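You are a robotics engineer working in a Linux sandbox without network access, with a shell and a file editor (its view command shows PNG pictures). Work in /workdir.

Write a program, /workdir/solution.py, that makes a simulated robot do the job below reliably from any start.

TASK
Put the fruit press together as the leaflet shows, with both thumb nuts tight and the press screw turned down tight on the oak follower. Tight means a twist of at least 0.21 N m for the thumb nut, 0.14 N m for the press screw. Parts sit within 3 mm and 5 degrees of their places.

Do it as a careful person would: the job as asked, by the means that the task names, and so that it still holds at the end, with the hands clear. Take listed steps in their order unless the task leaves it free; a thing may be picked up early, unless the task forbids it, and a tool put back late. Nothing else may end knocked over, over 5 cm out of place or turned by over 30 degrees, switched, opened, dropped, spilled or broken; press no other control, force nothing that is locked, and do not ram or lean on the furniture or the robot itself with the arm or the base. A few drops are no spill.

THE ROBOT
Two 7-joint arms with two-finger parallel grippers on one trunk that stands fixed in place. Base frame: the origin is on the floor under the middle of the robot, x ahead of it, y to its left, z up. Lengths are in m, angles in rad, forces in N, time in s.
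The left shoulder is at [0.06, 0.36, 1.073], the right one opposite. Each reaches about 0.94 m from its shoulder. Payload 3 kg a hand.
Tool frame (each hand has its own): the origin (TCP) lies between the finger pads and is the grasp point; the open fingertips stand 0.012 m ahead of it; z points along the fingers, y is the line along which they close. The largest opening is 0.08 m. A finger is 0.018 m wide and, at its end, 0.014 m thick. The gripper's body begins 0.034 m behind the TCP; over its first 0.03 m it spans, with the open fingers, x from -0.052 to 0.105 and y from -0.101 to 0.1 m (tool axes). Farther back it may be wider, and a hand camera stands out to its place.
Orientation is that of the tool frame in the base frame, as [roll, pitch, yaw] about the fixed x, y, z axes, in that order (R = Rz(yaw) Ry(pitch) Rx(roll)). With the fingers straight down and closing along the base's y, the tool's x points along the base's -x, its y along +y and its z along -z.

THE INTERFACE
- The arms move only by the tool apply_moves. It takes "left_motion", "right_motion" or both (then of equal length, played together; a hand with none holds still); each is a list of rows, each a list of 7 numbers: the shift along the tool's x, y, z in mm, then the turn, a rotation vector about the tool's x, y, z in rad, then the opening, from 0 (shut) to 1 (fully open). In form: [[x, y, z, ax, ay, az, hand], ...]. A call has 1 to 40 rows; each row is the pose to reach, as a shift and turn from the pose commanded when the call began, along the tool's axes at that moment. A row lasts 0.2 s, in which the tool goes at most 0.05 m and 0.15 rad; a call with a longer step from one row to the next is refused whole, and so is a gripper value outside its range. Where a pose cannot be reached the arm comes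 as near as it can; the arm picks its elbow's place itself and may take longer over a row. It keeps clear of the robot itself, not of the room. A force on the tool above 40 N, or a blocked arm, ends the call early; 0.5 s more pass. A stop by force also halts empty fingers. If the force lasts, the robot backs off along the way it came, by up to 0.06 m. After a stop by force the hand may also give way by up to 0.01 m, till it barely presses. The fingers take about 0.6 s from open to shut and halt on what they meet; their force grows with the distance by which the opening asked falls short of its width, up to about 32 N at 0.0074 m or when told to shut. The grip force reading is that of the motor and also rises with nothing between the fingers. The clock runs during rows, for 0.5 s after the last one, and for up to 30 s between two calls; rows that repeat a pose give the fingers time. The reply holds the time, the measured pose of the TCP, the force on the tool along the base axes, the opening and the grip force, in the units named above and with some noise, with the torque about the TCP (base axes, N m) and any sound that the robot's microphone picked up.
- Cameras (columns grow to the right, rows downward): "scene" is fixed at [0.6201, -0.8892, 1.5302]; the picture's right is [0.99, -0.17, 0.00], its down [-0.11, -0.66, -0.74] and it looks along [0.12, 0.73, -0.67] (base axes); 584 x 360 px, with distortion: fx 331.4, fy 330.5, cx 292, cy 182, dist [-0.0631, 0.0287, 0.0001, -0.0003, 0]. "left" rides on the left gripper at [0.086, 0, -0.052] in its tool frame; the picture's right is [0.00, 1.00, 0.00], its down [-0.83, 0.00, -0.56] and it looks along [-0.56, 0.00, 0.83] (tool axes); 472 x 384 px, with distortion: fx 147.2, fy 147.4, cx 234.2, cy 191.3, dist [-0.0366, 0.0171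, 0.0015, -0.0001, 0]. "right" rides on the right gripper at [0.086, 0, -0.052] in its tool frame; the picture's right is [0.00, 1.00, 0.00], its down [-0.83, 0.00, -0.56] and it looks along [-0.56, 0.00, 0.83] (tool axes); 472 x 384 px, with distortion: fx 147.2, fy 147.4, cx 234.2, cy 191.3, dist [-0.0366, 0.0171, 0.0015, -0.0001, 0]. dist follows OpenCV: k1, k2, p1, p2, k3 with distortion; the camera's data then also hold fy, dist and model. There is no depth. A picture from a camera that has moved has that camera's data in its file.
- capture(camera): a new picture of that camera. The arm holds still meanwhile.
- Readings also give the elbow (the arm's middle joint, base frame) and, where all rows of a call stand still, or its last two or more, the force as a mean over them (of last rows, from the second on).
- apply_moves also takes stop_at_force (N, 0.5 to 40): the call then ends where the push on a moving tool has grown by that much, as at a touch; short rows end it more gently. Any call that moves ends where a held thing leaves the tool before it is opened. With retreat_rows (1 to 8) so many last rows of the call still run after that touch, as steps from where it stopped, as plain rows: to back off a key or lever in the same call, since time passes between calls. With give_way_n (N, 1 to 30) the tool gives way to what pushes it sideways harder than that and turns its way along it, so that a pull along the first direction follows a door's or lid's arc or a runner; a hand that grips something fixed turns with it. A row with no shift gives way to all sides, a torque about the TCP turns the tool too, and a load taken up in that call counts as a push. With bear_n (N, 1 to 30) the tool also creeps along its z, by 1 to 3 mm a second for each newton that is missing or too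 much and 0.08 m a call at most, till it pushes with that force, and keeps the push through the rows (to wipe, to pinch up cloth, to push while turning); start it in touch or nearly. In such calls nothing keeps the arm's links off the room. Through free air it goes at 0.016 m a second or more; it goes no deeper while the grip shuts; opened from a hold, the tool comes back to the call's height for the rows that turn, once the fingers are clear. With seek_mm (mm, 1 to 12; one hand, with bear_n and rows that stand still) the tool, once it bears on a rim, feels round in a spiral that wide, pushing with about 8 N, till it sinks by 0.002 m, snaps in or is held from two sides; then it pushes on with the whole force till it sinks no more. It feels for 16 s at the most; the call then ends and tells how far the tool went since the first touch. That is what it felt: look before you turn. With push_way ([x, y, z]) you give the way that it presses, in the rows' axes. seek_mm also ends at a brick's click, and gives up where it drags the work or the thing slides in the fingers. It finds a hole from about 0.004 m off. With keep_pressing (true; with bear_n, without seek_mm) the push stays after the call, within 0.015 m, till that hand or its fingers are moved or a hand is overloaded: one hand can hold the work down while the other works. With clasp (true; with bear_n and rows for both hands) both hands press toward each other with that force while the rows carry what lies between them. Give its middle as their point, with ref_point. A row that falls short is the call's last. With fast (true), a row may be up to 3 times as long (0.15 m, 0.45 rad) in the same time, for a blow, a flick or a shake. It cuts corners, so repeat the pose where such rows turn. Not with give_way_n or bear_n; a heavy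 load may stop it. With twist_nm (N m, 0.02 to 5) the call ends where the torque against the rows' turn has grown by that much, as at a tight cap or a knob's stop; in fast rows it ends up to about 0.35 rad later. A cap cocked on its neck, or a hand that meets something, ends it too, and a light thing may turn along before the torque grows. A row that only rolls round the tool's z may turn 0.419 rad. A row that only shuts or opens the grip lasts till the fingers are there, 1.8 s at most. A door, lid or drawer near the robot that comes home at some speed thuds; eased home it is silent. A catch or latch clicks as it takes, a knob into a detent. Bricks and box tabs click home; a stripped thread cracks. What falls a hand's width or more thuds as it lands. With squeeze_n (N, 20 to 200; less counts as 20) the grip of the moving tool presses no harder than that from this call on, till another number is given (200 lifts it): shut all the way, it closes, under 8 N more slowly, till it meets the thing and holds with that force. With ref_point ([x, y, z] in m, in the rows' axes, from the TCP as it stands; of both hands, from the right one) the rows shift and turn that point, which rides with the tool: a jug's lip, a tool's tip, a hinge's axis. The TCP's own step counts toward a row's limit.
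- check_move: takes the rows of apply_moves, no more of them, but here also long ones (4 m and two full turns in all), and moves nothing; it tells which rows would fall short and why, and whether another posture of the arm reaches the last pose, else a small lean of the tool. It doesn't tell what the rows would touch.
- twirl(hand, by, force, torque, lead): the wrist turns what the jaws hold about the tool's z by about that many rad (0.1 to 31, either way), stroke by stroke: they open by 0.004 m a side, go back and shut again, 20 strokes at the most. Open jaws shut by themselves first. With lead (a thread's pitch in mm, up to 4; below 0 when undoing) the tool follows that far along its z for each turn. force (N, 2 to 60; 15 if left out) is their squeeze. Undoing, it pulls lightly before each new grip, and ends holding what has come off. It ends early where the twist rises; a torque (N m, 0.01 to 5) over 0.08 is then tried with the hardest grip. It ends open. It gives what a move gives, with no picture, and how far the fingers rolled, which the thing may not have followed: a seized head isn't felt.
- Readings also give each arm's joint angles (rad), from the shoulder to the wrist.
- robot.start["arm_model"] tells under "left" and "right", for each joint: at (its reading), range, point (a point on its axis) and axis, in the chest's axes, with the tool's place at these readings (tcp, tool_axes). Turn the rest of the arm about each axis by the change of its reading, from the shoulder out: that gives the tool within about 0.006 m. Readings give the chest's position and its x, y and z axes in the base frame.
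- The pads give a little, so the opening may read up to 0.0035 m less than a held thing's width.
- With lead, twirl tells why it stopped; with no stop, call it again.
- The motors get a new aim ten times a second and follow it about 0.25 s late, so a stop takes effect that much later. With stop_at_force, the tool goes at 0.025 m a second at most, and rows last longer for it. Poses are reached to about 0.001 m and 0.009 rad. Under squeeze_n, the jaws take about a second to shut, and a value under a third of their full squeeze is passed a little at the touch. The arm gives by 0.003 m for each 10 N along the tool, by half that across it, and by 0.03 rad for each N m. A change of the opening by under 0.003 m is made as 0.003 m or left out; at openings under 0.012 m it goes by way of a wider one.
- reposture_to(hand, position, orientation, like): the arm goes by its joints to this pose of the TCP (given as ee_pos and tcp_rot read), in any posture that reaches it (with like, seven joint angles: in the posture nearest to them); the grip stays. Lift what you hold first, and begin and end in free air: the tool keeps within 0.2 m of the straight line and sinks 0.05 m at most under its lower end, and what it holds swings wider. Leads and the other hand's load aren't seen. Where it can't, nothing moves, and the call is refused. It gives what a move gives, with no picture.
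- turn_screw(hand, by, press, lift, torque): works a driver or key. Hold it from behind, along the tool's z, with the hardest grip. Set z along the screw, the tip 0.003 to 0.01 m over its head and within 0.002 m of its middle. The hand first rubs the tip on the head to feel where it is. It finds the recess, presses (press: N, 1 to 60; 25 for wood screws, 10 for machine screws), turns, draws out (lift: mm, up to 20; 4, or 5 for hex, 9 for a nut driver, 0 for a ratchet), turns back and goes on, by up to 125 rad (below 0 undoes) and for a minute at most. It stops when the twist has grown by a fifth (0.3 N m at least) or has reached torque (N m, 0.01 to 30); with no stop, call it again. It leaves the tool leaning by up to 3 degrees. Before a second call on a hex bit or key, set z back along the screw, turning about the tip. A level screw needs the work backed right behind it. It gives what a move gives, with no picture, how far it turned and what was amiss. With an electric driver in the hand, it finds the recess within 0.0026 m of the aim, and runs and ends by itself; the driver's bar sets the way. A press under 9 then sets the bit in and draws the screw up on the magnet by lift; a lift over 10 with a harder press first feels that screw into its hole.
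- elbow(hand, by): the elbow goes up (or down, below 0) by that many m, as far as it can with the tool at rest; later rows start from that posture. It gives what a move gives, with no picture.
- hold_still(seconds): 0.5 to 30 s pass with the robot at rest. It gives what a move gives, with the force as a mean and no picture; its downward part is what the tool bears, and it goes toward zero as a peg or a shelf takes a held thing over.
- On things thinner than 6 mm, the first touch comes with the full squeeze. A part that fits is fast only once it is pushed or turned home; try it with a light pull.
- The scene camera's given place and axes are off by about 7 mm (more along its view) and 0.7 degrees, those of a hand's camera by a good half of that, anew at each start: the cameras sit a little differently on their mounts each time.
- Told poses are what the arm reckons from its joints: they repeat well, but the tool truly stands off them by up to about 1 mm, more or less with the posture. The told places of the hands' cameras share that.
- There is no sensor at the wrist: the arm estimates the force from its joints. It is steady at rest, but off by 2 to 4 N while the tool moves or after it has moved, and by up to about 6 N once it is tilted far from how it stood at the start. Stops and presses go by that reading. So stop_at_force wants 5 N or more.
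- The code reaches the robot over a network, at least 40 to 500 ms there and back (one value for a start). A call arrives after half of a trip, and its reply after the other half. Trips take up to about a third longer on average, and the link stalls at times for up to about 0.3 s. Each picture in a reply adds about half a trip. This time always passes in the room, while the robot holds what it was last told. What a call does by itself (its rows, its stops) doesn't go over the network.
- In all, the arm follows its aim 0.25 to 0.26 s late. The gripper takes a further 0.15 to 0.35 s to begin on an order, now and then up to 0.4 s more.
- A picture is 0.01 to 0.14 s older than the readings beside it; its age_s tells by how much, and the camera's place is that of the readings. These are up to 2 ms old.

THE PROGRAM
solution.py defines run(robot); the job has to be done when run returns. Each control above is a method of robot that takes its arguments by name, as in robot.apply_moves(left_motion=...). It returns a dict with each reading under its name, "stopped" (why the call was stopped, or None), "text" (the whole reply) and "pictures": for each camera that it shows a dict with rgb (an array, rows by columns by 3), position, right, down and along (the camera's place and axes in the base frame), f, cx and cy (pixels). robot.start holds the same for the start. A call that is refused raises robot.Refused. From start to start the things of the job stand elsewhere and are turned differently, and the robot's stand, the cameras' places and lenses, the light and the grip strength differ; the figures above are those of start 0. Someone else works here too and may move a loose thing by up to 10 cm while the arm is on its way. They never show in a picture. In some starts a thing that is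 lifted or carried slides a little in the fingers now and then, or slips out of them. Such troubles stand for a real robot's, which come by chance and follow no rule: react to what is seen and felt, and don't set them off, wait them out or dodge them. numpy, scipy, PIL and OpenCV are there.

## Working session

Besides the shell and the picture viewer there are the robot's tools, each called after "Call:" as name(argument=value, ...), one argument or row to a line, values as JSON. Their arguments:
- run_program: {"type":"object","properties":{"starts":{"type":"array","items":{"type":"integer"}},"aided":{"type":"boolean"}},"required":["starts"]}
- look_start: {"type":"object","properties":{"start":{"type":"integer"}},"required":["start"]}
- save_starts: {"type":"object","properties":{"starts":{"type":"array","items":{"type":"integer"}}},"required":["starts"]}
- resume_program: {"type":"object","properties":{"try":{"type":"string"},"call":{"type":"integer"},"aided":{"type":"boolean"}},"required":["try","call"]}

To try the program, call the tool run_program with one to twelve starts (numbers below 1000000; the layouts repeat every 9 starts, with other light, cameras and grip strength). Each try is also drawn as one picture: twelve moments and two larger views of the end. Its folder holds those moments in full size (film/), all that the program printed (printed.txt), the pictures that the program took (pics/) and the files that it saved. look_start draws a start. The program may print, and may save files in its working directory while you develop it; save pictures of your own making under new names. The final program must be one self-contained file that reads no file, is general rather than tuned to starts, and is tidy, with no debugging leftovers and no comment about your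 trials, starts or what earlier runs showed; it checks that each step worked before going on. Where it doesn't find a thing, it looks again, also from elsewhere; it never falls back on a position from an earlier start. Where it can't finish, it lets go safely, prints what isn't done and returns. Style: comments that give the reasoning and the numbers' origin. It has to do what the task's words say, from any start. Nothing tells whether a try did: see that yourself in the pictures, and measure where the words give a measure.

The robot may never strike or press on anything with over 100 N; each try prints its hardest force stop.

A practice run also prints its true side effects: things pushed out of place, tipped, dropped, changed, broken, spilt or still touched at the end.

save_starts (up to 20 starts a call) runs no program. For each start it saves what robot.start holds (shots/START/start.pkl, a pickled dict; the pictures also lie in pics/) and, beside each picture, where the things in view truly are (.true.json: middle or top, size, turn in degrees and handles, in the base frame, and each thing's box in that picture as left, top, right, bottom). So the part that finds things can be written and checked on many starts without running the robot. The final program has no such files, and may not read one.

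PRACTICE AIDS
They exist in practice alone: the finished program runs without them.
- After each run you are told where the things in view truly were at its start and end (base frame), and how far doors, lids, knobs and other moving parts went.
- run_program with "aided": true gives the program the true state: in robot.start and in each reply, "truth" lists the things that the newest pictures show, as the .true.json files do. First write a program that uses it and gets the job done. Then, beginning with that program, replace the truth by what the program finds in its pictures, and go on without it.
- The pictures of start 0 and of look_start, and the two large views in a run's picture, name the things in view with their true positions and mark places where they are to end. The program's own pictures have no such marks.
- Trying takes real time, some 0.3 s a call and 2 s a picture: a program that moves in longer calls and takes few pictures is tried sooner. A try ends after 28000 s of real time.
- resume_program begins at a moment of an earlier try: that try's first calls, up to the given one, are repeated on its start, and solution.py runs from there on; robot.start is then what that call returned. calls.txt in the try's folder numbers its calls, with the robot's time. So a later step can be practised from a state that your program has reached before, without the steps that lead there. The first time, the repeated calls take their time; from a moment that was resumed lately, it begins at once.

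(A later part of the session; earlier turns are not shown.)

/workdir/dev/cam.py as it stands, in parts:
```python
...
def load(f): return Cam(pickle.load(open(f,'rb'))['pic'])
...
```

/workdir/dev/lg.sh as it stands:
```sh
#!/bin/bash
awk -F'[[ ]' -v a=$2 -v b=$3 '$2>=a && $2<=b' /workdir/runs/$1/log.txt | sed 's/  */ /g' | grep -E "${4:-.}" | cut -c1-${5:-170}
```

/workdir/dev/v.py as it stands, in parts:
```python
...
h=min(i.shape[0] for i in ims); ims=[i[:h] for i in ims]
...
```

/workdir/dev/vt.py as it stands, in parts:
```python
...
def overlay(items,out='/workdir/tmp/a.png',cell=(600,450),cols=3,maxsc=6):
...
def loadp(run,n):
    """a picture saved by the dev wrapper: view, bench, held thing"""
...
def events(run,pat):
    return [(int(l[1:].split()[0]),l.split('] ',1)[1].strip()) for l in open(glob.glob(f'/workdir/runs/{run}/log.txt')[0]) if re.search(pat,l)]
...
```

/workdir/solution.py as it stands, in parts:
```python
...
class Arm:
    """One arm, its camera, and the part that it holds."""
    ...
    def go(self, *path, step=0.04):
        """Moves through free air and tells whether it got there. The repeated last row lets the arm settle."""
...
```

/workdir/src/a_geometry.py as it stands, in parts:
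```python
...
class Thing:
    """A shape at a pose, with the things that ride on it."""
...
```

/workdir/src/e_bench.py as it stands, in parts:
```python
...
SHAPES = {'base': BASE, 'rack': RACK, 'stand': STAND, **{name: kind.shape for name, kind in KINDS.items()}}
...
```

```bash
cd /workdir; dev/lg.sh 025_start33 628 646 'apply|adopt|lower|take'; dev/lg.sh 025_start33 652 720 'apply l' | head -20; ls runs/025_start33/film
```

```text
[628 1768] apply r 5 [0.6427, -0.3584, 0.982] [1.0, -0.4, -2.4] 0.0799 0.1 
[629 1771] apply r 10 [0.6611, -0.353, 0.8309] [0.0, -0.5, -0.3] 0.0439 0.1 
[630 1771] take hoop left [ 0.837 0.165 0.765 -1.309 0.058 -0.217] tilt 0 width 0.017
[631 1778] apply r 25 [0.5217, -0.4802, 1.0407] [0.1, -0.9, -0.8] 0.0439 0.1 
[632 1780] apply r 4 [0.5006, -0.4994, 1.0495] [-1.1, 2.6, -2.4] 0.0439 0.2 
[633 1784] apply l 21 [0.8373, 0.1639, 0.7964] [1.0, 0.7, -0.3] 0.0338 0.0 
[635 1786] apply l 2 [0.8384, 0.1642, 0.7751] [1.3, 1.5, -1.5] 0.0338 0.1 
[636 1787] apply l 3 F [0.8384, 0.1636, 0.7655] [0.6, 1.0, -0.2] 0.0338 0.0 
[637 1788] apply l 1 [0.8384, 0.1636, 0.7655] [0.9, 1.1, -0.3] 0.0166 31.7 
[637 1788] lower hoop [0. 0. 0.117] [ 0.62 -0.079 0.882 -1.369 0.045 -0.22 ]
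[638 1794] apply l 22 [0.6203, -0.0797, 0.9212] [0.5, 1.0, -2.8] 0.0166 31.9 
[638 1794] adopt [ 0.3 -0.9 3.5 -0.1 -0.1 -7.2]
[640 1795] apply l 2 [0.6215, -0.0788, 0.9058] [0.5, 0.2, -2.0] 0.0166 32.3 
[641 1799] apply l 13 F [0.6209, -0.0806, 0.8907] [0.4, -0.3, -0.6] 0.0166 32.3 stopped in row 13 (left hand): the force on the tool changed 
[642 1800] apply l 1 [0.6217, -0.0788, 0.8904] [0.9, 1.1, -1.1] 0.0346 0.1 
[643 1802] apply l 5 [0.6211, -0.0787, 0.9824] [0.8, 0.5, -0.6] 0.0346 0.1 
[644 1804] apply l 10 [0.6839, -0.0068, 0.9818] [0.6, 1.9, 0.5] 0.0 22.2 
[644 1804] adopt [ -9.2 -9.8 70.8 106. 2.4 -33.7]
[645 1812] apply l 37 F [0.6944, 0.0019, 0.8914] [1.1, 1.7, 3.6] 0.0 22.6 stopped in row 37 (left hand): the force on the tool changed 
[646 1814] apply l 20 [0.6932, 0.0045, 0.9373] [0.4, 1.3, -0.9] 0.0 22.9 
[646 1814] adopt [ 193.2 -495.5 -112.7 -2081.6 3.9 -4.5]
[652 1834] apply l 6 [0.694, 0.0043, 0.9493] [0.5, 0.2, -1.0] 0.0 22.0 
[653 1841] apply l 32 F [0.6931, 0.0026, 0.8906] [0.0, 1.4, 1.1] 0.0 21.8 stopped in row 32 (left hand): the force on the tool changed 
[654 1843] apply l 20 [0.6929, 0.0044, 0.9376] [0.1, 1.2, -1.0] 0.0 22.7 
[660 1861] apply l 6 [0.6937, 0.0053, 0.9438] [1.0, 0.8, -1.9] 0.0 22.7 
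[661 1868] apply l 30 F [0.6931, 0.0037, 0.8906] [0.6, 1.8, 0.1] 0.0 22.2 stopped in row 30 (left hand): the force on the tool changed 
[662 1869] apply l 20 [0.6933, 0.0044, 0.9464] [0.4, 0.4, -0.2] 0.0 22.4 
[681 1930] apply l 6 [0.6933, 0.006, 0.9647] [0.0, 0.8, -1.6] 0.0 22.0 
[682 1938] apply l 35 F [0.6926, 0.0022, 0.8904] [-0.1, 0.2, 1.8] 0.0 21.9 stopped in row 35 (left hand): the force on the tool changed 
[683 1939] apply l 20 [0.6935, 0.0042, 0.9376] [-0.7, -0.1, 0.0] 0.0 21.9 
[689 1958] apply l 6 [0.694, 0.0046, 0.9607] [0.0, 1.2, -1.1] 0.0 22.8 
[690 1965] apply l 35 F [0.6931, 0.0035, 0.8904] [0.2, 0.5, 0.1] 0.0 21.8 stopped in row 34 (left hand): the force on the tool changed 
[691 1967] apply l 20 [0.6928, 0.0052, 0.9569] [-0.7, 0.8, -0.4] 0.0 22.6 
[697 1985] apply l 6 [0.6936, 0.0063, 0.9762] [0.3, 0.7, -2.3] 0.0 22.2 
[698 1993] apply l 36 F [0.6924, 0.0026, 0.8902] [1.1, -0.2, 0.3] 0.0 22.2 stopped in row 35 (left hand): the force on the tool changed 
[699 1995] apply l 20 [0.6929, 0.0052, 0.9551] [0.4, 0.0, -0.8] 0.0 22.3 
[718 2051] apply l 6 [0.6934, 0.0064, 0.9711] [0.4, 1.1, -0.9] 0.0 22.3 
[719 2058] apply l 35 F [0.6927, 0.0035, 0.8904] [0.1, 0.0, 2.2] 0.0 22.1 stopped in row 34 (left hand): the force on the tool changed 
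[720 2060] apply l 20 [0.6937, 0.0057, 0.9553] [0.2, 0.2, -1.9] 0.0 22.4 
00_0s.png
01_128s.png
02_368s.png
03_747s.png
04_1306s.png
05_2011s.png
06_3072s.png
07_3983s.png
08_4898s.png
09_5714s.png
10_7022s.png
11_8491s.png
```

View /workdir/runs/025_start33/film.png

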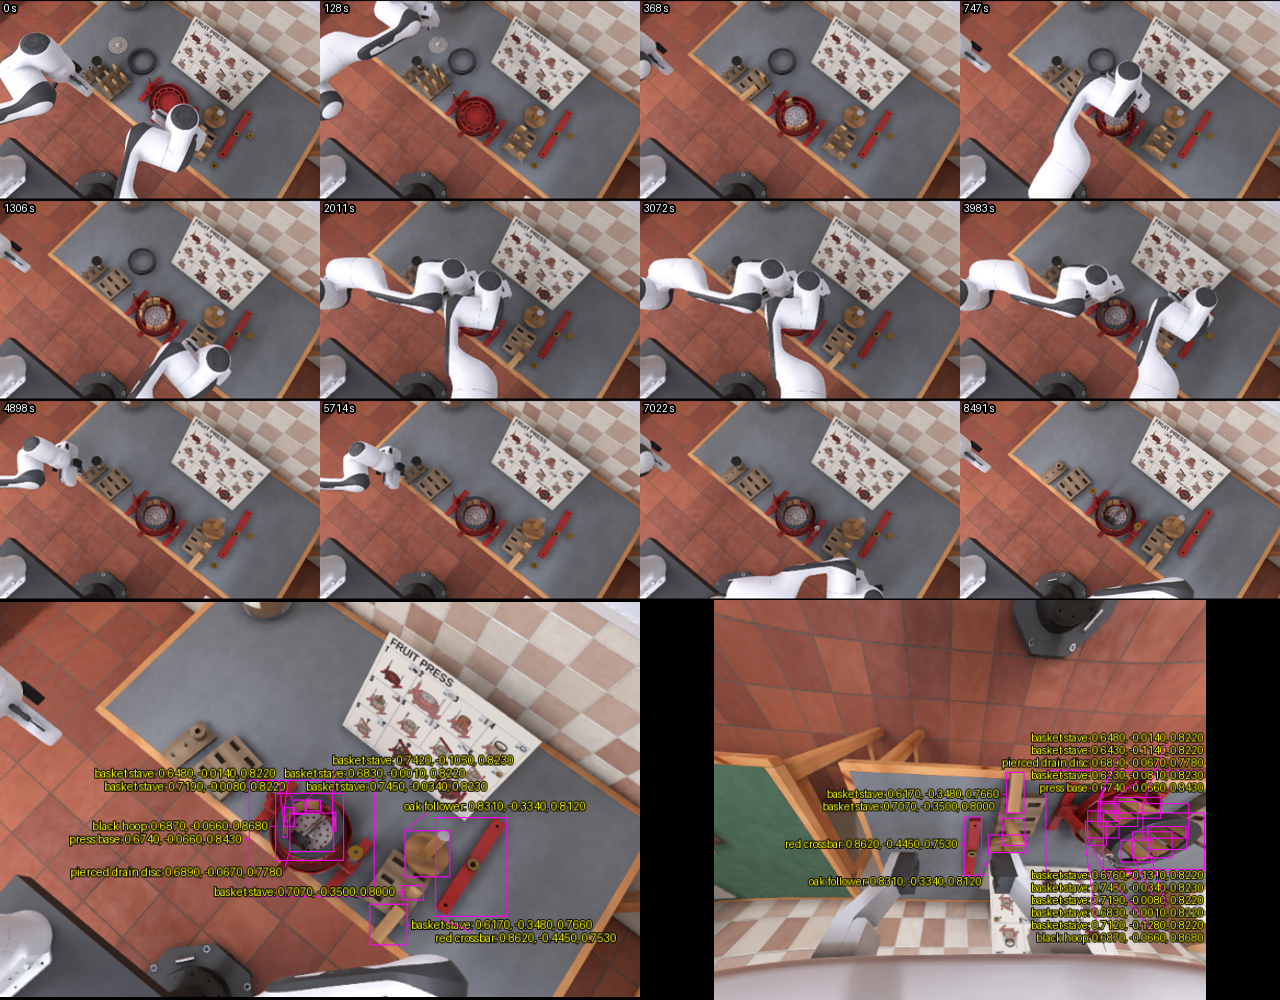

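```bash
cd /workdir; cat src/[a-z]_*.py > solution.py; cat >> solution.py <<'E'

def run(robot):
    np.set_printoptions(suppress=True, linewidth=250, precision=3)
    def show(r,tag): print(tag,[ (k,np.round(r[k],2).tolist()) for k in r if k.startswith('left') and k.endswith(('angles','elbow','pos','rot'))], r.get('stopped'))
    show(robot.start,'start'); print(robot.start['right_joint angles'], robot.start['right_elbow'])
    arm=Arm(robot,'left'); print(arm.aim)
    arm.go(np.r_[0.6931,0.003,0.982,-2.08,0,0]); show(arm.reply,'go'); print(arm.reply['text'][:900])
    arm.go(np.r_[0.6931,0.003,0.93,-2.08,0,0]); show(arm.reply,'go2')
    arm.go(np.r_[0.6931,0.003,1.0,-2.08,0,0]); show(arm.reply,'go3'); print(arm.reply['text'][:500])
    try:
        r=robot.reposture_to(hand='left',position=[0.6,0.2,1.1],orientation=[np.pi,0,np.pi],like=[0,0,0,2.2,0,1,0]); show(r,'rep'); print(r['text'][:400])
    except robot.Refused as e: print('refused',e)
E
python3 - <<'E'
import pickle
d=pickle.load(open('/workdir/shots/0/start.pkl','rb')); m=d['arm_model']['left']; print(m.keys() if isinstance(m,dict) else type(m))
print([j['range'] for j in m['joints']] if 'joints' in m else m)
E
grep -h -B1 'adopt' runs/02[345]*/log.txt | grep -A1 -E 'apply . [0-9]+  \[' | grep -v stopped | grep adopt | wc -l; for d in runs/02[345]*; do echo -n "${d#runs/}: "; grep -B1 'adopt' $d/log.txt | grep -v stopped | grep -A1 -E 'apply . [0-9]+  \[' | grep adopt | python3 -c "
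import sys,numpy as np
o=[]
for l in sys.stdin:
    v=np.array(l.split('[')[2].strip().strip(']').split(),float)
    if abs(v[:3]).max()>6 or abs(v[3:]).max()>60: o.append(l.split()[0][1:])
print(len(o),o[:12])"; done
```

```text
dict_keys(['at', 'range', 'point', 'axis', 'slides', 'tcp', 'tool_axes'])
{'at': [-0.84823, -0.32289, 0.00873, 2.55307, 0.00384, 0.91159, -0.84142], 'range': [[-2.86234, 2.86234], [-1.72788, 1.72788], [-2.86234, 2.86234], [0.10472, 3.03687], [-2.86234, 2.86234], [-0.57596, 3.12414], [-3.64774, 2.07694]], 'point': [[0.06, 0.36, 0.0], [0.06, 0.36, 0.0], [-0.0063, 0.2848, 0.2997], [0.046, 0.343, 0.3258], [0.282, 0.6069, 0.1558], [0.282, 0.6069, 0.1558], [0.3406, 0.6725, 0.0487]], 'axis': [[0.0, 0.0, -1.0], [-0.7501, 0.6614, 0.0], [0.2099, 0.238, -0.9483], [-0.7445, 0.6676, 0.0028], [-0.5263, -0.5895, 0.6127], [-0.7461, 0.6659, -0.0002], [0.0, 0.0003, 1.0]], 'slides': [False, False, False, False, False, False, False], 'tcp': [0.3406, 0.6725, -0.0513], 'tool_axes': [[-1.0, -0.0008, 0.0], [-0.0008, 1.0, -0.0003], [0.0, -0.0003, -1.0]]}
1494
023_start18: 0 []
023_start19: 0 []
023_start20: 0 []
023_start21: 1 ['44']
023_start22: 0 []
023_start23: 0 []
024_start24: 1 ['318']
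024_start25: 0 []
024_start26: 0 []
024_start27: 0 []
024_start28: 0 []
024_start29: 0 []
024_start30: 0 []
024_start31: 0 []
024_start32: 1 ['320']
025_start33: 1157 ['644', '646', '649', '651', '652', '654', '657', '659', '660', '662', '665', '667']
025_start34: 0 []
025_start35: 4 ['272', '395', '416', '479']
025_start36: 2 ['363', '633']
025_start37: 2 ['776', '778']
025_start38: 0 []
025_start39: 9 ['44', '556', '563', '569', '742', '798', '935', '937', '1197']
025_start40: 0 []
025_start41: 0 []
```

Call:
resume_program(
  try="025_start33",
  call=643,
)

```text
start 33: the program ran to its end; ended at 1811 s after 4 calls; force stops 0; side effects: none; picture: runs/026_start33/film.png
truly, at the start (base frame, m): press base middle [0.773, -0.078, 0.843], turned -95.0 degrees; pierced drain disc middle [0.908, 0.356, 0.748], turned -85.0 degrees; basket stave middle [0.664, 0.262, 0.8], turned -102.0 degrees; basket stave middle [0.651, 0.202, 0.8], turned -102.0 degrees; basket stave middle [0.715, 0.251, 0.8], turned -102.0 degrees; basket stave middle [0.702, 0.191, 0.8], turned -102.0 degrees; basket stave middle [0.766, 0.24, 0.8], turned -102.0 degrees; basket stave middle [0.753, 0.18, 0.8], turned -102.0 degrees; basket stave middle [0.661, -0.289, 0.8], turned -90.0 degrees; basket stave middle [0.66, -0.351, 0.8], turned -90.0 degrees; basket stave middle [0.713, -0.289, 0.8], turned -90.0 degrees; basket stave middle [0.712, -0.351, 0.8], turned -90.0 degrees; basket stave middle [0.765, -0.289, 0.8], turned -90.0 degrees; black hoop middle [0.904, 0.18, 0.75], turned -92.0 degrees; oak follower middle [0.869, -0.316, 0.799], turned -88.0 degrees; red crossbar middle [0.856, -0.448, 0.753], turned -1.0 degrees
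truly, at the end (base frame, m): press base middle [0.674, -0.066, 0.843], turned -93.0 degrees; pierced drain disc middle [0.689, -0.067, 0.778], turned -19.0 degrees; basket stave middle [0.624, -0.081, 0.823], turned -77.0 degrees; basket stave middle [0.675, -0.131, 0.822], turned -11.0 degrees; basket stave middle [0.642, -0.114, 0.822], turned -44.0 degrees; basket stave middle [0.746, -0.034, 0.822], turned -60.0 degrees; basket stave middle [0.719, -0.008, 0.823], turned -28.0 degrees; basket stave middle [0.683, -0.002, 0.823], turned -175.0 degrees; basket stave middle [0.742, -0.105, 0.822], turned -126.0 degrees; basket stave middle [0.625, -0.349, 0.767], turned -94.0 degrees; basket stave middle [0.713, -0.128, 0.822], turned -159.0 degrees; basket stave middle [0.712, -0.351, 0.8], turned -90.0 degrees; basket stave middle [0.648, -0.015, 0.823], turned -142.0 degrees; black hoop middle [0.689, -0.068, 0.877], turned -94.0 degrees; oak follower middle [0.869, -0.316, 0.799], turned -88.0 degrees; red crossbar middle [0.856, -0.448, 0.753], turned -1.0 degrees
 [3.13, 0.03, 1.17]), ('left_joint angles', [2.86, -1.34, -1.56, 1.32, -1.34, 1.6, -0.92]), ('left_elbow', [0.38, 0.37, 1.14])] None
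time: 1803.8
left_ee_pos: [0.683, -0.0082, 0.982]
left_tcp_rot: [3.126, 0.03, 1.169]
left_wrist_force: [0.6, 1.7, 0.3]
left_ft_torque: [-0.17, 0.21, 0.07]
left_gripper_width: 0.0346
left_finger_force: 0.2
left_joint angles: [2.859, -1.344, -1.564, 1.325, -1.337, 1.602, -0.922]
left_elbow: [0.379, 0.366, 1.145]
left hand out of reach, approached as far as the arm can: row 7 (row 7: joint 1 at its end (1 is at the shoulder); short by 0.015 m and 0.122 rad)
right_ee_pos: [0.5012, -0.4993, 1.0497]
right_tcp_rot: [3.141, -0.002, -3.142]
right_wrist_force: [-0.6, 1.4, -0.5]
right_ft_torque: [-0.01, -0.06, -0.1]
right_gripper_width: 0.0439
right_finger_force: 0.0
right_joint angles: [0.604, -0.354, -0.864, 2.372, -0.312, 1.03, -0.063]
right_elbow: [0.047, -0.4451, 1.388]
left joints allow a turn about the tool's z of: [2.618, -2.967]
chest position: [0.0001, 0.0001, 1.073]
chest axes: [[1.0, 0.
go2 [('left_ee_pos', [0.69, 0.0, 0.93]), ('left_tcp_rot', [3.14, 0.0, 1.06]), ('left_joint angles', [2.86, -1.39, -1.63, 1.32, -1.38, 1.56, -1.04]), ('left_elbow', [0.38, 0.37, 1.13])] None
go3 [('left_ee_pos', [0.69, 0.0, 0.94]), ('left_tcp_rot', [3.14, 0.0, 1.07]), ('left_joint angles', [2.86, -1.37, -1.62, 1.32, -1.36, 1.57, -1.05]), ('left_elbow', [0.38, 0.37, 1.13])] None
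time: 1805.8
left_ee_pos: [0.6937, 0.0048, 0.9447]
left_tcp_rot: [3.139, 0.002, 1.066]
left_wrist_force: [-0.3, 0.1, -1.6]
left_ft_torque: [-0.21, 0.13, 0.11]
left_gripper_width: 0.0346
left_finger_force: 0.1
left_joint angles: [2.857, -1.37, -1.618, 1.318, -1.363, 1.574, -1.047]
left_elbow: [0.3812, 0.3681, 1.1321]
left hand out of reach, approached as far as the arm can: row 1 (row 1: joint 1 at its end (1 is at the shoulder); short by 0.02 m and 0.0 rad)
right_ee_pos: [0.501, -0.4994, 1.0498]
rep [('left_ee_pos', [0.6, 0.2, 1.1]), ('left_tcp_rot', [-3.14, 0.0, 3.14]), ('left_joint angles', [0.39, 0.02, -0.1, 1.97, 0.0, 1.15, 0.28]), ('left_elbow', [0.15, 0.33, 1.39])] None
time: 1811.0
left_ee_pos: [0.5997, 0.2005, 1.0994]
left_tcp_rot: [-3.141, 0.004, 3.14]
left_wrist_force: [-0.6, 1.5, 0.7]
left_ft_torque: [-0.27, -0.03, 0.19]
left_gripper_width: 0.0346
left_finger_force: 0.1
left_joint angles: [0.389, 0.023, -0.101, 1.967, 0.0, 1.148, 0.284]
left_elbow: [0.146, 0.3341, 1.3872]
right_ee_pos: [0.5011, -0.4994, 1.0498]
right_tcp_rot: [3.141, -0.002, -3.142]
right_wr
```

```bash
cd /workdir; export OMP_NUM_THREADS=1; cat > dev/h.py <<'E'
# h.py run s/n ... : the three views of a hunt with its result
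exec(open('/workdir/dev/vt.py').read())
def huntcase(run,n):
    name,pose,w,middle,half,hints=pickle.load(open(f'/workdir/runs/{run}/h{n:04d}.pk','rb'))
    ns=[k for k,_ in events(run,'look') if k<=n][-3:]; L=[loadp(run,k) for k in ns]; views=[l[0] for l in L]
    for v in views: v.eye=views[0].eye
    return Thing(name,SHAPES[name],pose),w,middle,half,[Thing(name,SHAPES[name],h) for h in hints],views,L[-1][1]
if __name__=='__main__' and len(sys.argv)>2:
    items=[]
    for a in sys.argv[2:]:
        s,n=a.split('/'); t,w,middle,half,hints,views,b=huntcase(f'{sys.argv[1]}_start{s}',int(n))
        items+=[(v,[t],b.things,f'{a} {w:.2f}') for v in views]
    overlay(items,cell=(250,220),cols=6,maxsc=3)
E
for a in "37 950 1022" "40 401 479" "34 429 515" "39 428 525"; do set -- $a; echo "== $1"; dev/lg.sh 025_start$1 $2 $3 'hunt|take|setdown' 110; done; echo == 35; dev/lg.sh 025_start35 227 330 'drag' 110;  python3 dev/v.py -o -c 2 025_start33 393 396
```

```text
== 37
[957 2502] hunt sleeve 0.2 [ 0.7809 -0.0336 0.7525] tilt 86 worth 0.36
[965 2529] hunt sleeve 0.02 [ 0.7786 -0.0343 0.751 ] tilt 90 worth 0.24
[973 2553] hunt sleeve 0.2 [0.6527 0.2333 0.876 ] tilt 0 worth 0.18
[980 2573] hunt sleeve 0.02 [0.6611 0.228 0.876 ] tilt 0 worth 0.21
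[987 2596] hunt sleeve 0.2 [0.4624 0.4924 0.776 ] tilt 0 worth 0.23
[994 2616] hunt sleeve 0.02 [0.4852 0.4741 0.7577] tilt 98 worth 0.16
[1001 2638] hunt sleeve 0.2 [ 0.7813 -0.0346 0.751 ] tilt 90 worth 0.24
[1008 2661] hunt sleeve 0.02 [ 0.7807 -0.0354 0.751 ] tilt 90 worth 0.25
[1015 2683] hunt sleeve 0.2 [ 0.6225 -0.2589 0.751 ] tilt 90 worth 0.20
[1022 2702] hunt sleeve 0.02 [ 0.6242 -0.2442 0.751 ] tilt 90 worth 0.15
== 40
[407 1003] hunt sleeve 0.2 [0.3752 0.3249 0.7755] tilt 0 worth 0.21
[414 1021] hunt sleeve 0.02 [0.355 0.321 0.7755] tilt 0 worth 0.06
[421 1042] hunt sleeve 0.2 [0.4523 0.1364 0.7755] tilt 0 worth 0.14
[428 1064] hunt sleeve 0.2 [ 0.5806 -0.0847 0.7753] tilt 14 worth 0.31
[436 1090] hunt sleeve 0.02 [ 0.5684 -0.1048 0.7505] tilt 90 worth 0.10
[444 1115] hunt sleeve 0.2 [0.6079 0.2631 0.7505] tilt 90 worth 0.31
[451 1143] hunt sleeve 0.02 [0.6189 0.2648 0.7556] tilt 89 worth 0.30
[458 1168] hunt sleeve 0.2 [0.4933 0.4101 0.7755] tilt 180 worth 0.21
[465 1188] hunt sleeve 0.02 [0.4492 0.3838 0.7505] tilt 90 worth 0.06
[472 1211] hunt sleeve 0.2 [ 0.8279 -0.1922 0.7505] tilt 90 worth 0.04
[479 1231] hunt sleeve 0.2 [ 0.6039 -0.3587 0.7505] tilt 90 worth 0.17
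[479 1231] take crossbar right [ 0.772 -0.335 0.754 0.136 0. 0. ] tilt 0 width 0.034
== 34
[435 1102] hunt sleeve 0.2 [0.6462 0.3466 0.7514] tilt 90 worth 0.05
[442 1125] hunt sleeve 0.2 [ 0.646 -0.3213 0.7764] tilt 180 worth -0.02
[449 1146] hunt sleeve 0.2 [0.559 0.0659 0.7514] tilt 90 worth 0.34
[457 1173] hunt sleeve 0.02 [0.5559 0.0582 0.7514] tilt 90 worth 0.13
[464 1195] hunt sleeve 0.2 [0.6377 0.1948 0.7549] tilt 83 worth 0.22
[471 1220] hunt sleeve 0.02 [0.6321 0.1956 0.7514] tilt 90 worth 0.30
[478 1244] hunt sleeve 0.2 [0.6697 0.3883 0.7649] tilt 89 worth 0.22
[485 1266] hunt sleeve 0.02 [0.6576 0.4076 0.8354] tilt 90 worth 0.11
[492 1290] hunt sleeve 0.2 [ 0.7644 -0.2394 0.7514] tilt 90 worth 0.10
[499 1310] hunt sleeve 0.2 [ 0.5345 -0.4074 0.7764] tilt 0 worth 0.21
[506 1330] hunt sleeve 0.02 [ 0.5623 -0.4013 0.7582] tilt 78 worth 0.13
[506 1330] take sleeve left [ 0.651 0.403 0.822 -0.767 0.162 -0.156] tilt 0 width 0.022
== 39
[434 1094] hunt sleeve 0.2 [0.7179 0.123 0.7779] tilt 90 worth 0.37
[441 1120] hunt sleeve 0.02 [0.7183 0.12 0.7779] tilt 90 worth 0.45
[441 1120] take sleeve left [ 0.737 0.12 0.787 -3.123 -0.371 -0.007] tilt 90 width 0.022
[447 1159] setdown sleeve [0.6998 0.3851 0.7407] tilt 0 [ 0.702 0.394 0.795 1.327 -0.289 -1.165]
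[462 1192] hunt sleeve 0.2 [0.4982 0.3058 0.7767] tilt 180 worth 0.19
[469 1212] hunt sleeve 0.02 [0.4904 0.3219 0.7517] tilt 90 worth 0.09
[476 1234] hunt sleeve 0.2 [0.675 0.0172 0.8767] tilt 0 worth 0.21
[483 1254] hunt sleeve 0.02 [0.6895 0.01 0.8767] tilt 0 worth 0.18
[491 1280] hunt sleeve 0.2 [ 0.5599 -0.044 0.757 ] tilt 96 worth 0.34
[498 1302] hunt sleeve 0.02 [ 0.6261 -0.0522 0.8343] tilt 2 worth 0.31
[498 1302] take sleeve right [ 0.624 -0.054 0.869 0.46 0.572 0.303] tilt 2 width 0.022
[523 1364] take crossbar right [ 0.699 -0.53 0.755 -0.125 0. 0. ] tilt 0 width 0.034
== 35
[227 598] drag stave [ 0.7277 -0.0667 0.7463]
[247 659] drag stave [ 0.7666 -0.0727 0.7463]
[267 729] drag stave [ 0.7502 -0.0693 0.7463]
[287 799] drag stave [ 0.7416 -0.068 0.7463]
[307 871] drag stave [ 0.7807 -0.0749 0.7463]
[328 940] drag stave [ 0.8151 -0.0573 0.7463]
```

View /workdir/tmp/a.png

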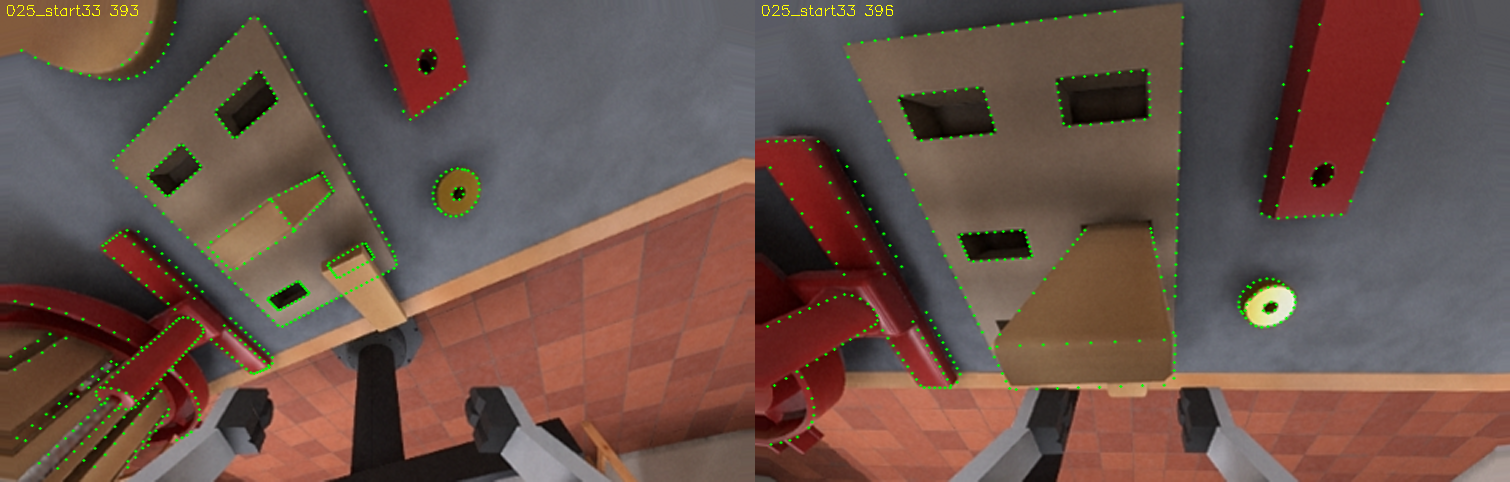

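```bash
cd /workdir; wc -l src/*; cat src/d_arm.py
```

```text
  324 src/a_geometry.py
  182 src/b_parts.py
  339 src/c_vision.py
  171 src/d_arm.py
  337 src/e_bench.py
  493 src/f_job.py
 1846 total


# ----------------------------------------------------------------------------------------------
# The arms. A stance is [x, y, z, yaw, lean toward x, lean toward y]: unlike a pose, it tells which
# way round the wrist is wound. At yaw 0 the camera is on the robot's side of the fingers.
# ----------------------------------------------------------------------------------------------

FULL_OPENING, FINGERTIP = 0.08, 0.012


class Mishap(Exception):
    """Something went wrong that another attempt may mend."""


class Trouble(Exception):
    """The job cannot be finished."""


def tool_pose(stance):
    return frame(stance[:3], turn=(stance[5], -stance[4], 0)) @ frame(yaw=stance[3]) @ FINGERS_DOWN


def stance_of(pose, near_yaw):
    fingers = pose[:3, 2]
    lean = unit(fingers[:2]) * np.arctan2(length(fingers[:2]), -fingers[2])
    yaw = bearing(-(frame(turn=(-lean[1], lean[0], 0)) @ pose)[:3, 0])
    return np.r_[pose[:3, 3], yaw + TURN * np.round((near_yaw - yaw) / TURN), lean]


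def raised(stance, by):
    return stance + np.r_[0, 0, by, 0, 0, 0]


def between(start, end, step):
    """The stances of the rows from one stance to another; a row may turn by 0.15 rad at most."""
    change = end - start
    count = int(np.ceil(max(length(change[:3]) / step, (abs(change[3]) + length(change[4:])) / 0.14, 1)))
    return [start + change * k / count for k in range(1, count + 1)]


class Arm:
    """One arm, its camera, and the part that it holds."""

    def __init__(self, robot, side):
        self.robot, self.side, self.reply = robot, side, robot.start
        self.sign = 1 if side == 'left' else -1
        self.shoulder = np.add(robot.start['chest position'], (0.06, 0.36 * self.sign, 0))
        self.eye = Eye()
        self.opening = min(self.width, FULL_OPENING)
        self.load = None  # the part in the fingers, with its pose in the tool frame
        self.load_width = 0.0
        self.adopt_reading()

    @property
    def pose(self):
        turn = Rotation.from_euler('xyz', self.reply[f'{self.side}_tcp_rot']).as_rotvec()
        return frame(self.reply[f'{self.side}_ee_pos'], turn=turn)

    @property
    def width(self):
        return self.reply[f'{self.side}_gripper_width']

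    @property
    def drift(self):
        """How far the tool stands from where it was told to."""
        return stance_of(self.pose, self.aim[3]) - self.aim

    def adopt_reading(self):
        """Rows count from the pose last commanded, which is kept in aim; after a halt that is the pose read."""
        wrist = self.reply[f'{self.side}_joint angles'][6]
        self.aim = stance_of(self.pose, self.azimuth(self.pose[:3, 3]) + self.sign * wrist)

    def azimuth(self, place):
        return bearing(place[:3] - self.shoulder)

    def distance(self, place):
        return length((place[:3] - self.shoulder)[:2])

    def easy_yaw(self, place):
        """The yaw at which the last joint is in the middle of its range of 2.86 rad either way."""
        return self.azimuth(place) - self.sign * TURN / 8

    def stance_for(self, pose):
        return stance_of(pose, self.easy_yaw(pose[:3, 3]))

    def knuckle(self, pose):
        """The pose of the sixth joint: 0.207 m behind the TCP, and 0.088 m aside toward the shoulder."""
        wrist, fingers = pose[:3, 3] - 0.207 * pose[:3, 2], pose[:3, 2]
        axis = unit(np.cross(fingers, self.shoulder - wrist))
        aside = np.cross(axis, fingers)
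        return np.vstack([np.c_[fingers, aside, axis, wrist + 0.088 * aside], [0, 0, 0, 1]])

    def slack(self, pose):
        """The reach to spare: stretched, the arm holds that joint 0.719 m out, of which 0.01 m are not used."""
        return 0.709 - length(self.knuckle(pose)[:3, 3] - self.shoulder)

    def within_reach(self, stance):
        """The stance, drawn toward the shoulder as far as need be."""
        for _ in range(4):
            short = max(0.0, -self.slack(tool_pose(stance)))
            stance = stance - np.r_[short * heading(self.azimuth(stance)), 0, 0, 0]
        return stance

    def play(self, stances, **options):
        """Plays rows through these stances; returns why they were stopped, or None."""
        while stances:
            # A call takes 40 rows, and a rotation vector tells less than half a turn.
            turned = [abs(s[3] - self.aim[3]) + length(s[4:] - self.aim[4:]) for s in stances[:40]]
            count = next((k for k, turn in enumerate(turned) if turn > 2.8), len(turned))
            moves = [inverse(tool_pose(self.aim)) @ tool_pose(stance) for stance in stances[:count]]
            rows = [np.r_[1000 * move[:3, 3], Rotation.from_matrix(move[:3, :3]).as_rotvec(),
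                          self.opening / FULL_OPENING].tolist() for move in moves]
            self.reply = self.robot.apply_moves(**{f'{self.side}_motion': rows}, **options)
            stopped, start = self.reply['stopped'], self.aim
            self.aim, stances = stances[count - 1], stances[count:]
            if stopped and "row's line" in stopped:
                way = unit((self.aim - start)[:3])
                self.aim = self.aim + np.r_[way * (way @ self.drift[:3]), 0, 0, 0]
            elif stopped:
                self.adopt_reading()
            if self.load and self.width < self.load_width - 0.005:
                name, self.load = self.load.name, None
                raise Mishap(f'the {name} slipped out of the fingers')
            if stopped:
                return stopped
        return None

    def go(self, *path, step=0.04):
        """Moves through free air and tells whether it got there. The repeated last row lets the arm settle."""
        stances = [self.aim]
        for stance in path:
            stances += between(stances[-1], stance, step)
        stopped = self.play(stances[1:] + stances[-1:])
        if stopped:
            raise Mishap(f'the {self.side} hand was stopped on its way: {stopped}')
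        short = max(length(self.drift[:3]) / 0.002, length(self.drift[3:]) / 0.02)
        if short > 1:
            self.adopt_reading()
        return short < 3

    def feel(self, goal, *careful, force=7):
        """Goes down till it touches or arrives; tells whether it touched. A stop comes 0.25 s late, so within
        4 mm of the heights given as careful the rows are 1.5 mm long, which adds 6 N at most."""
        stances, start = [], self.aim
        drop, gone = start[2] - goal[2], 0.0
        while gone < drop:
            near = any(-0.004 < start[2] - gone - height < 0.008 for height in careful)
            gone = min(drop, gone + (0.0015 if near else 0.005))
            stances.append(start + (goal - start) * gone / drop)
        return self.play(stances, stop_at_force=force) is not None

    def rub(self, shift):
        """Moves sideways while bearing down with 8 N."""
        down = (-tool_pose(self.aim)[2, :3]).tolist()
        self.play([self.aim] * 4 + between(self.aim, self.aim + np.r_[shift, 0, 0, 0], 0.003), bear_n=8, push_way=down)
        self.adopt_reading()

    def set_fingers(self, opening):
        self.opening = opening
        self.play([self.aim])

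    def twirl(self, by, torque, lead):
        """Screws in what is between the fingers, which end open; tells whether the torque was reached."""
        self.reply = self.robot.twirl(hand=self.side, by=by, force=60, torque=torque, lead=lead)
        self.opening = min(self.width, FULL_OPENING)
        self.adopt_reading()
        return 'torque asked for' in (self.reply['stopped'] or '')

    def look(self):
        picture = self.robot.capture(camera=self.side)['pictures'][self.side]
        return View(picture, self.eye, Thing('fingers', finger_shape(self.width), self.pose))
```

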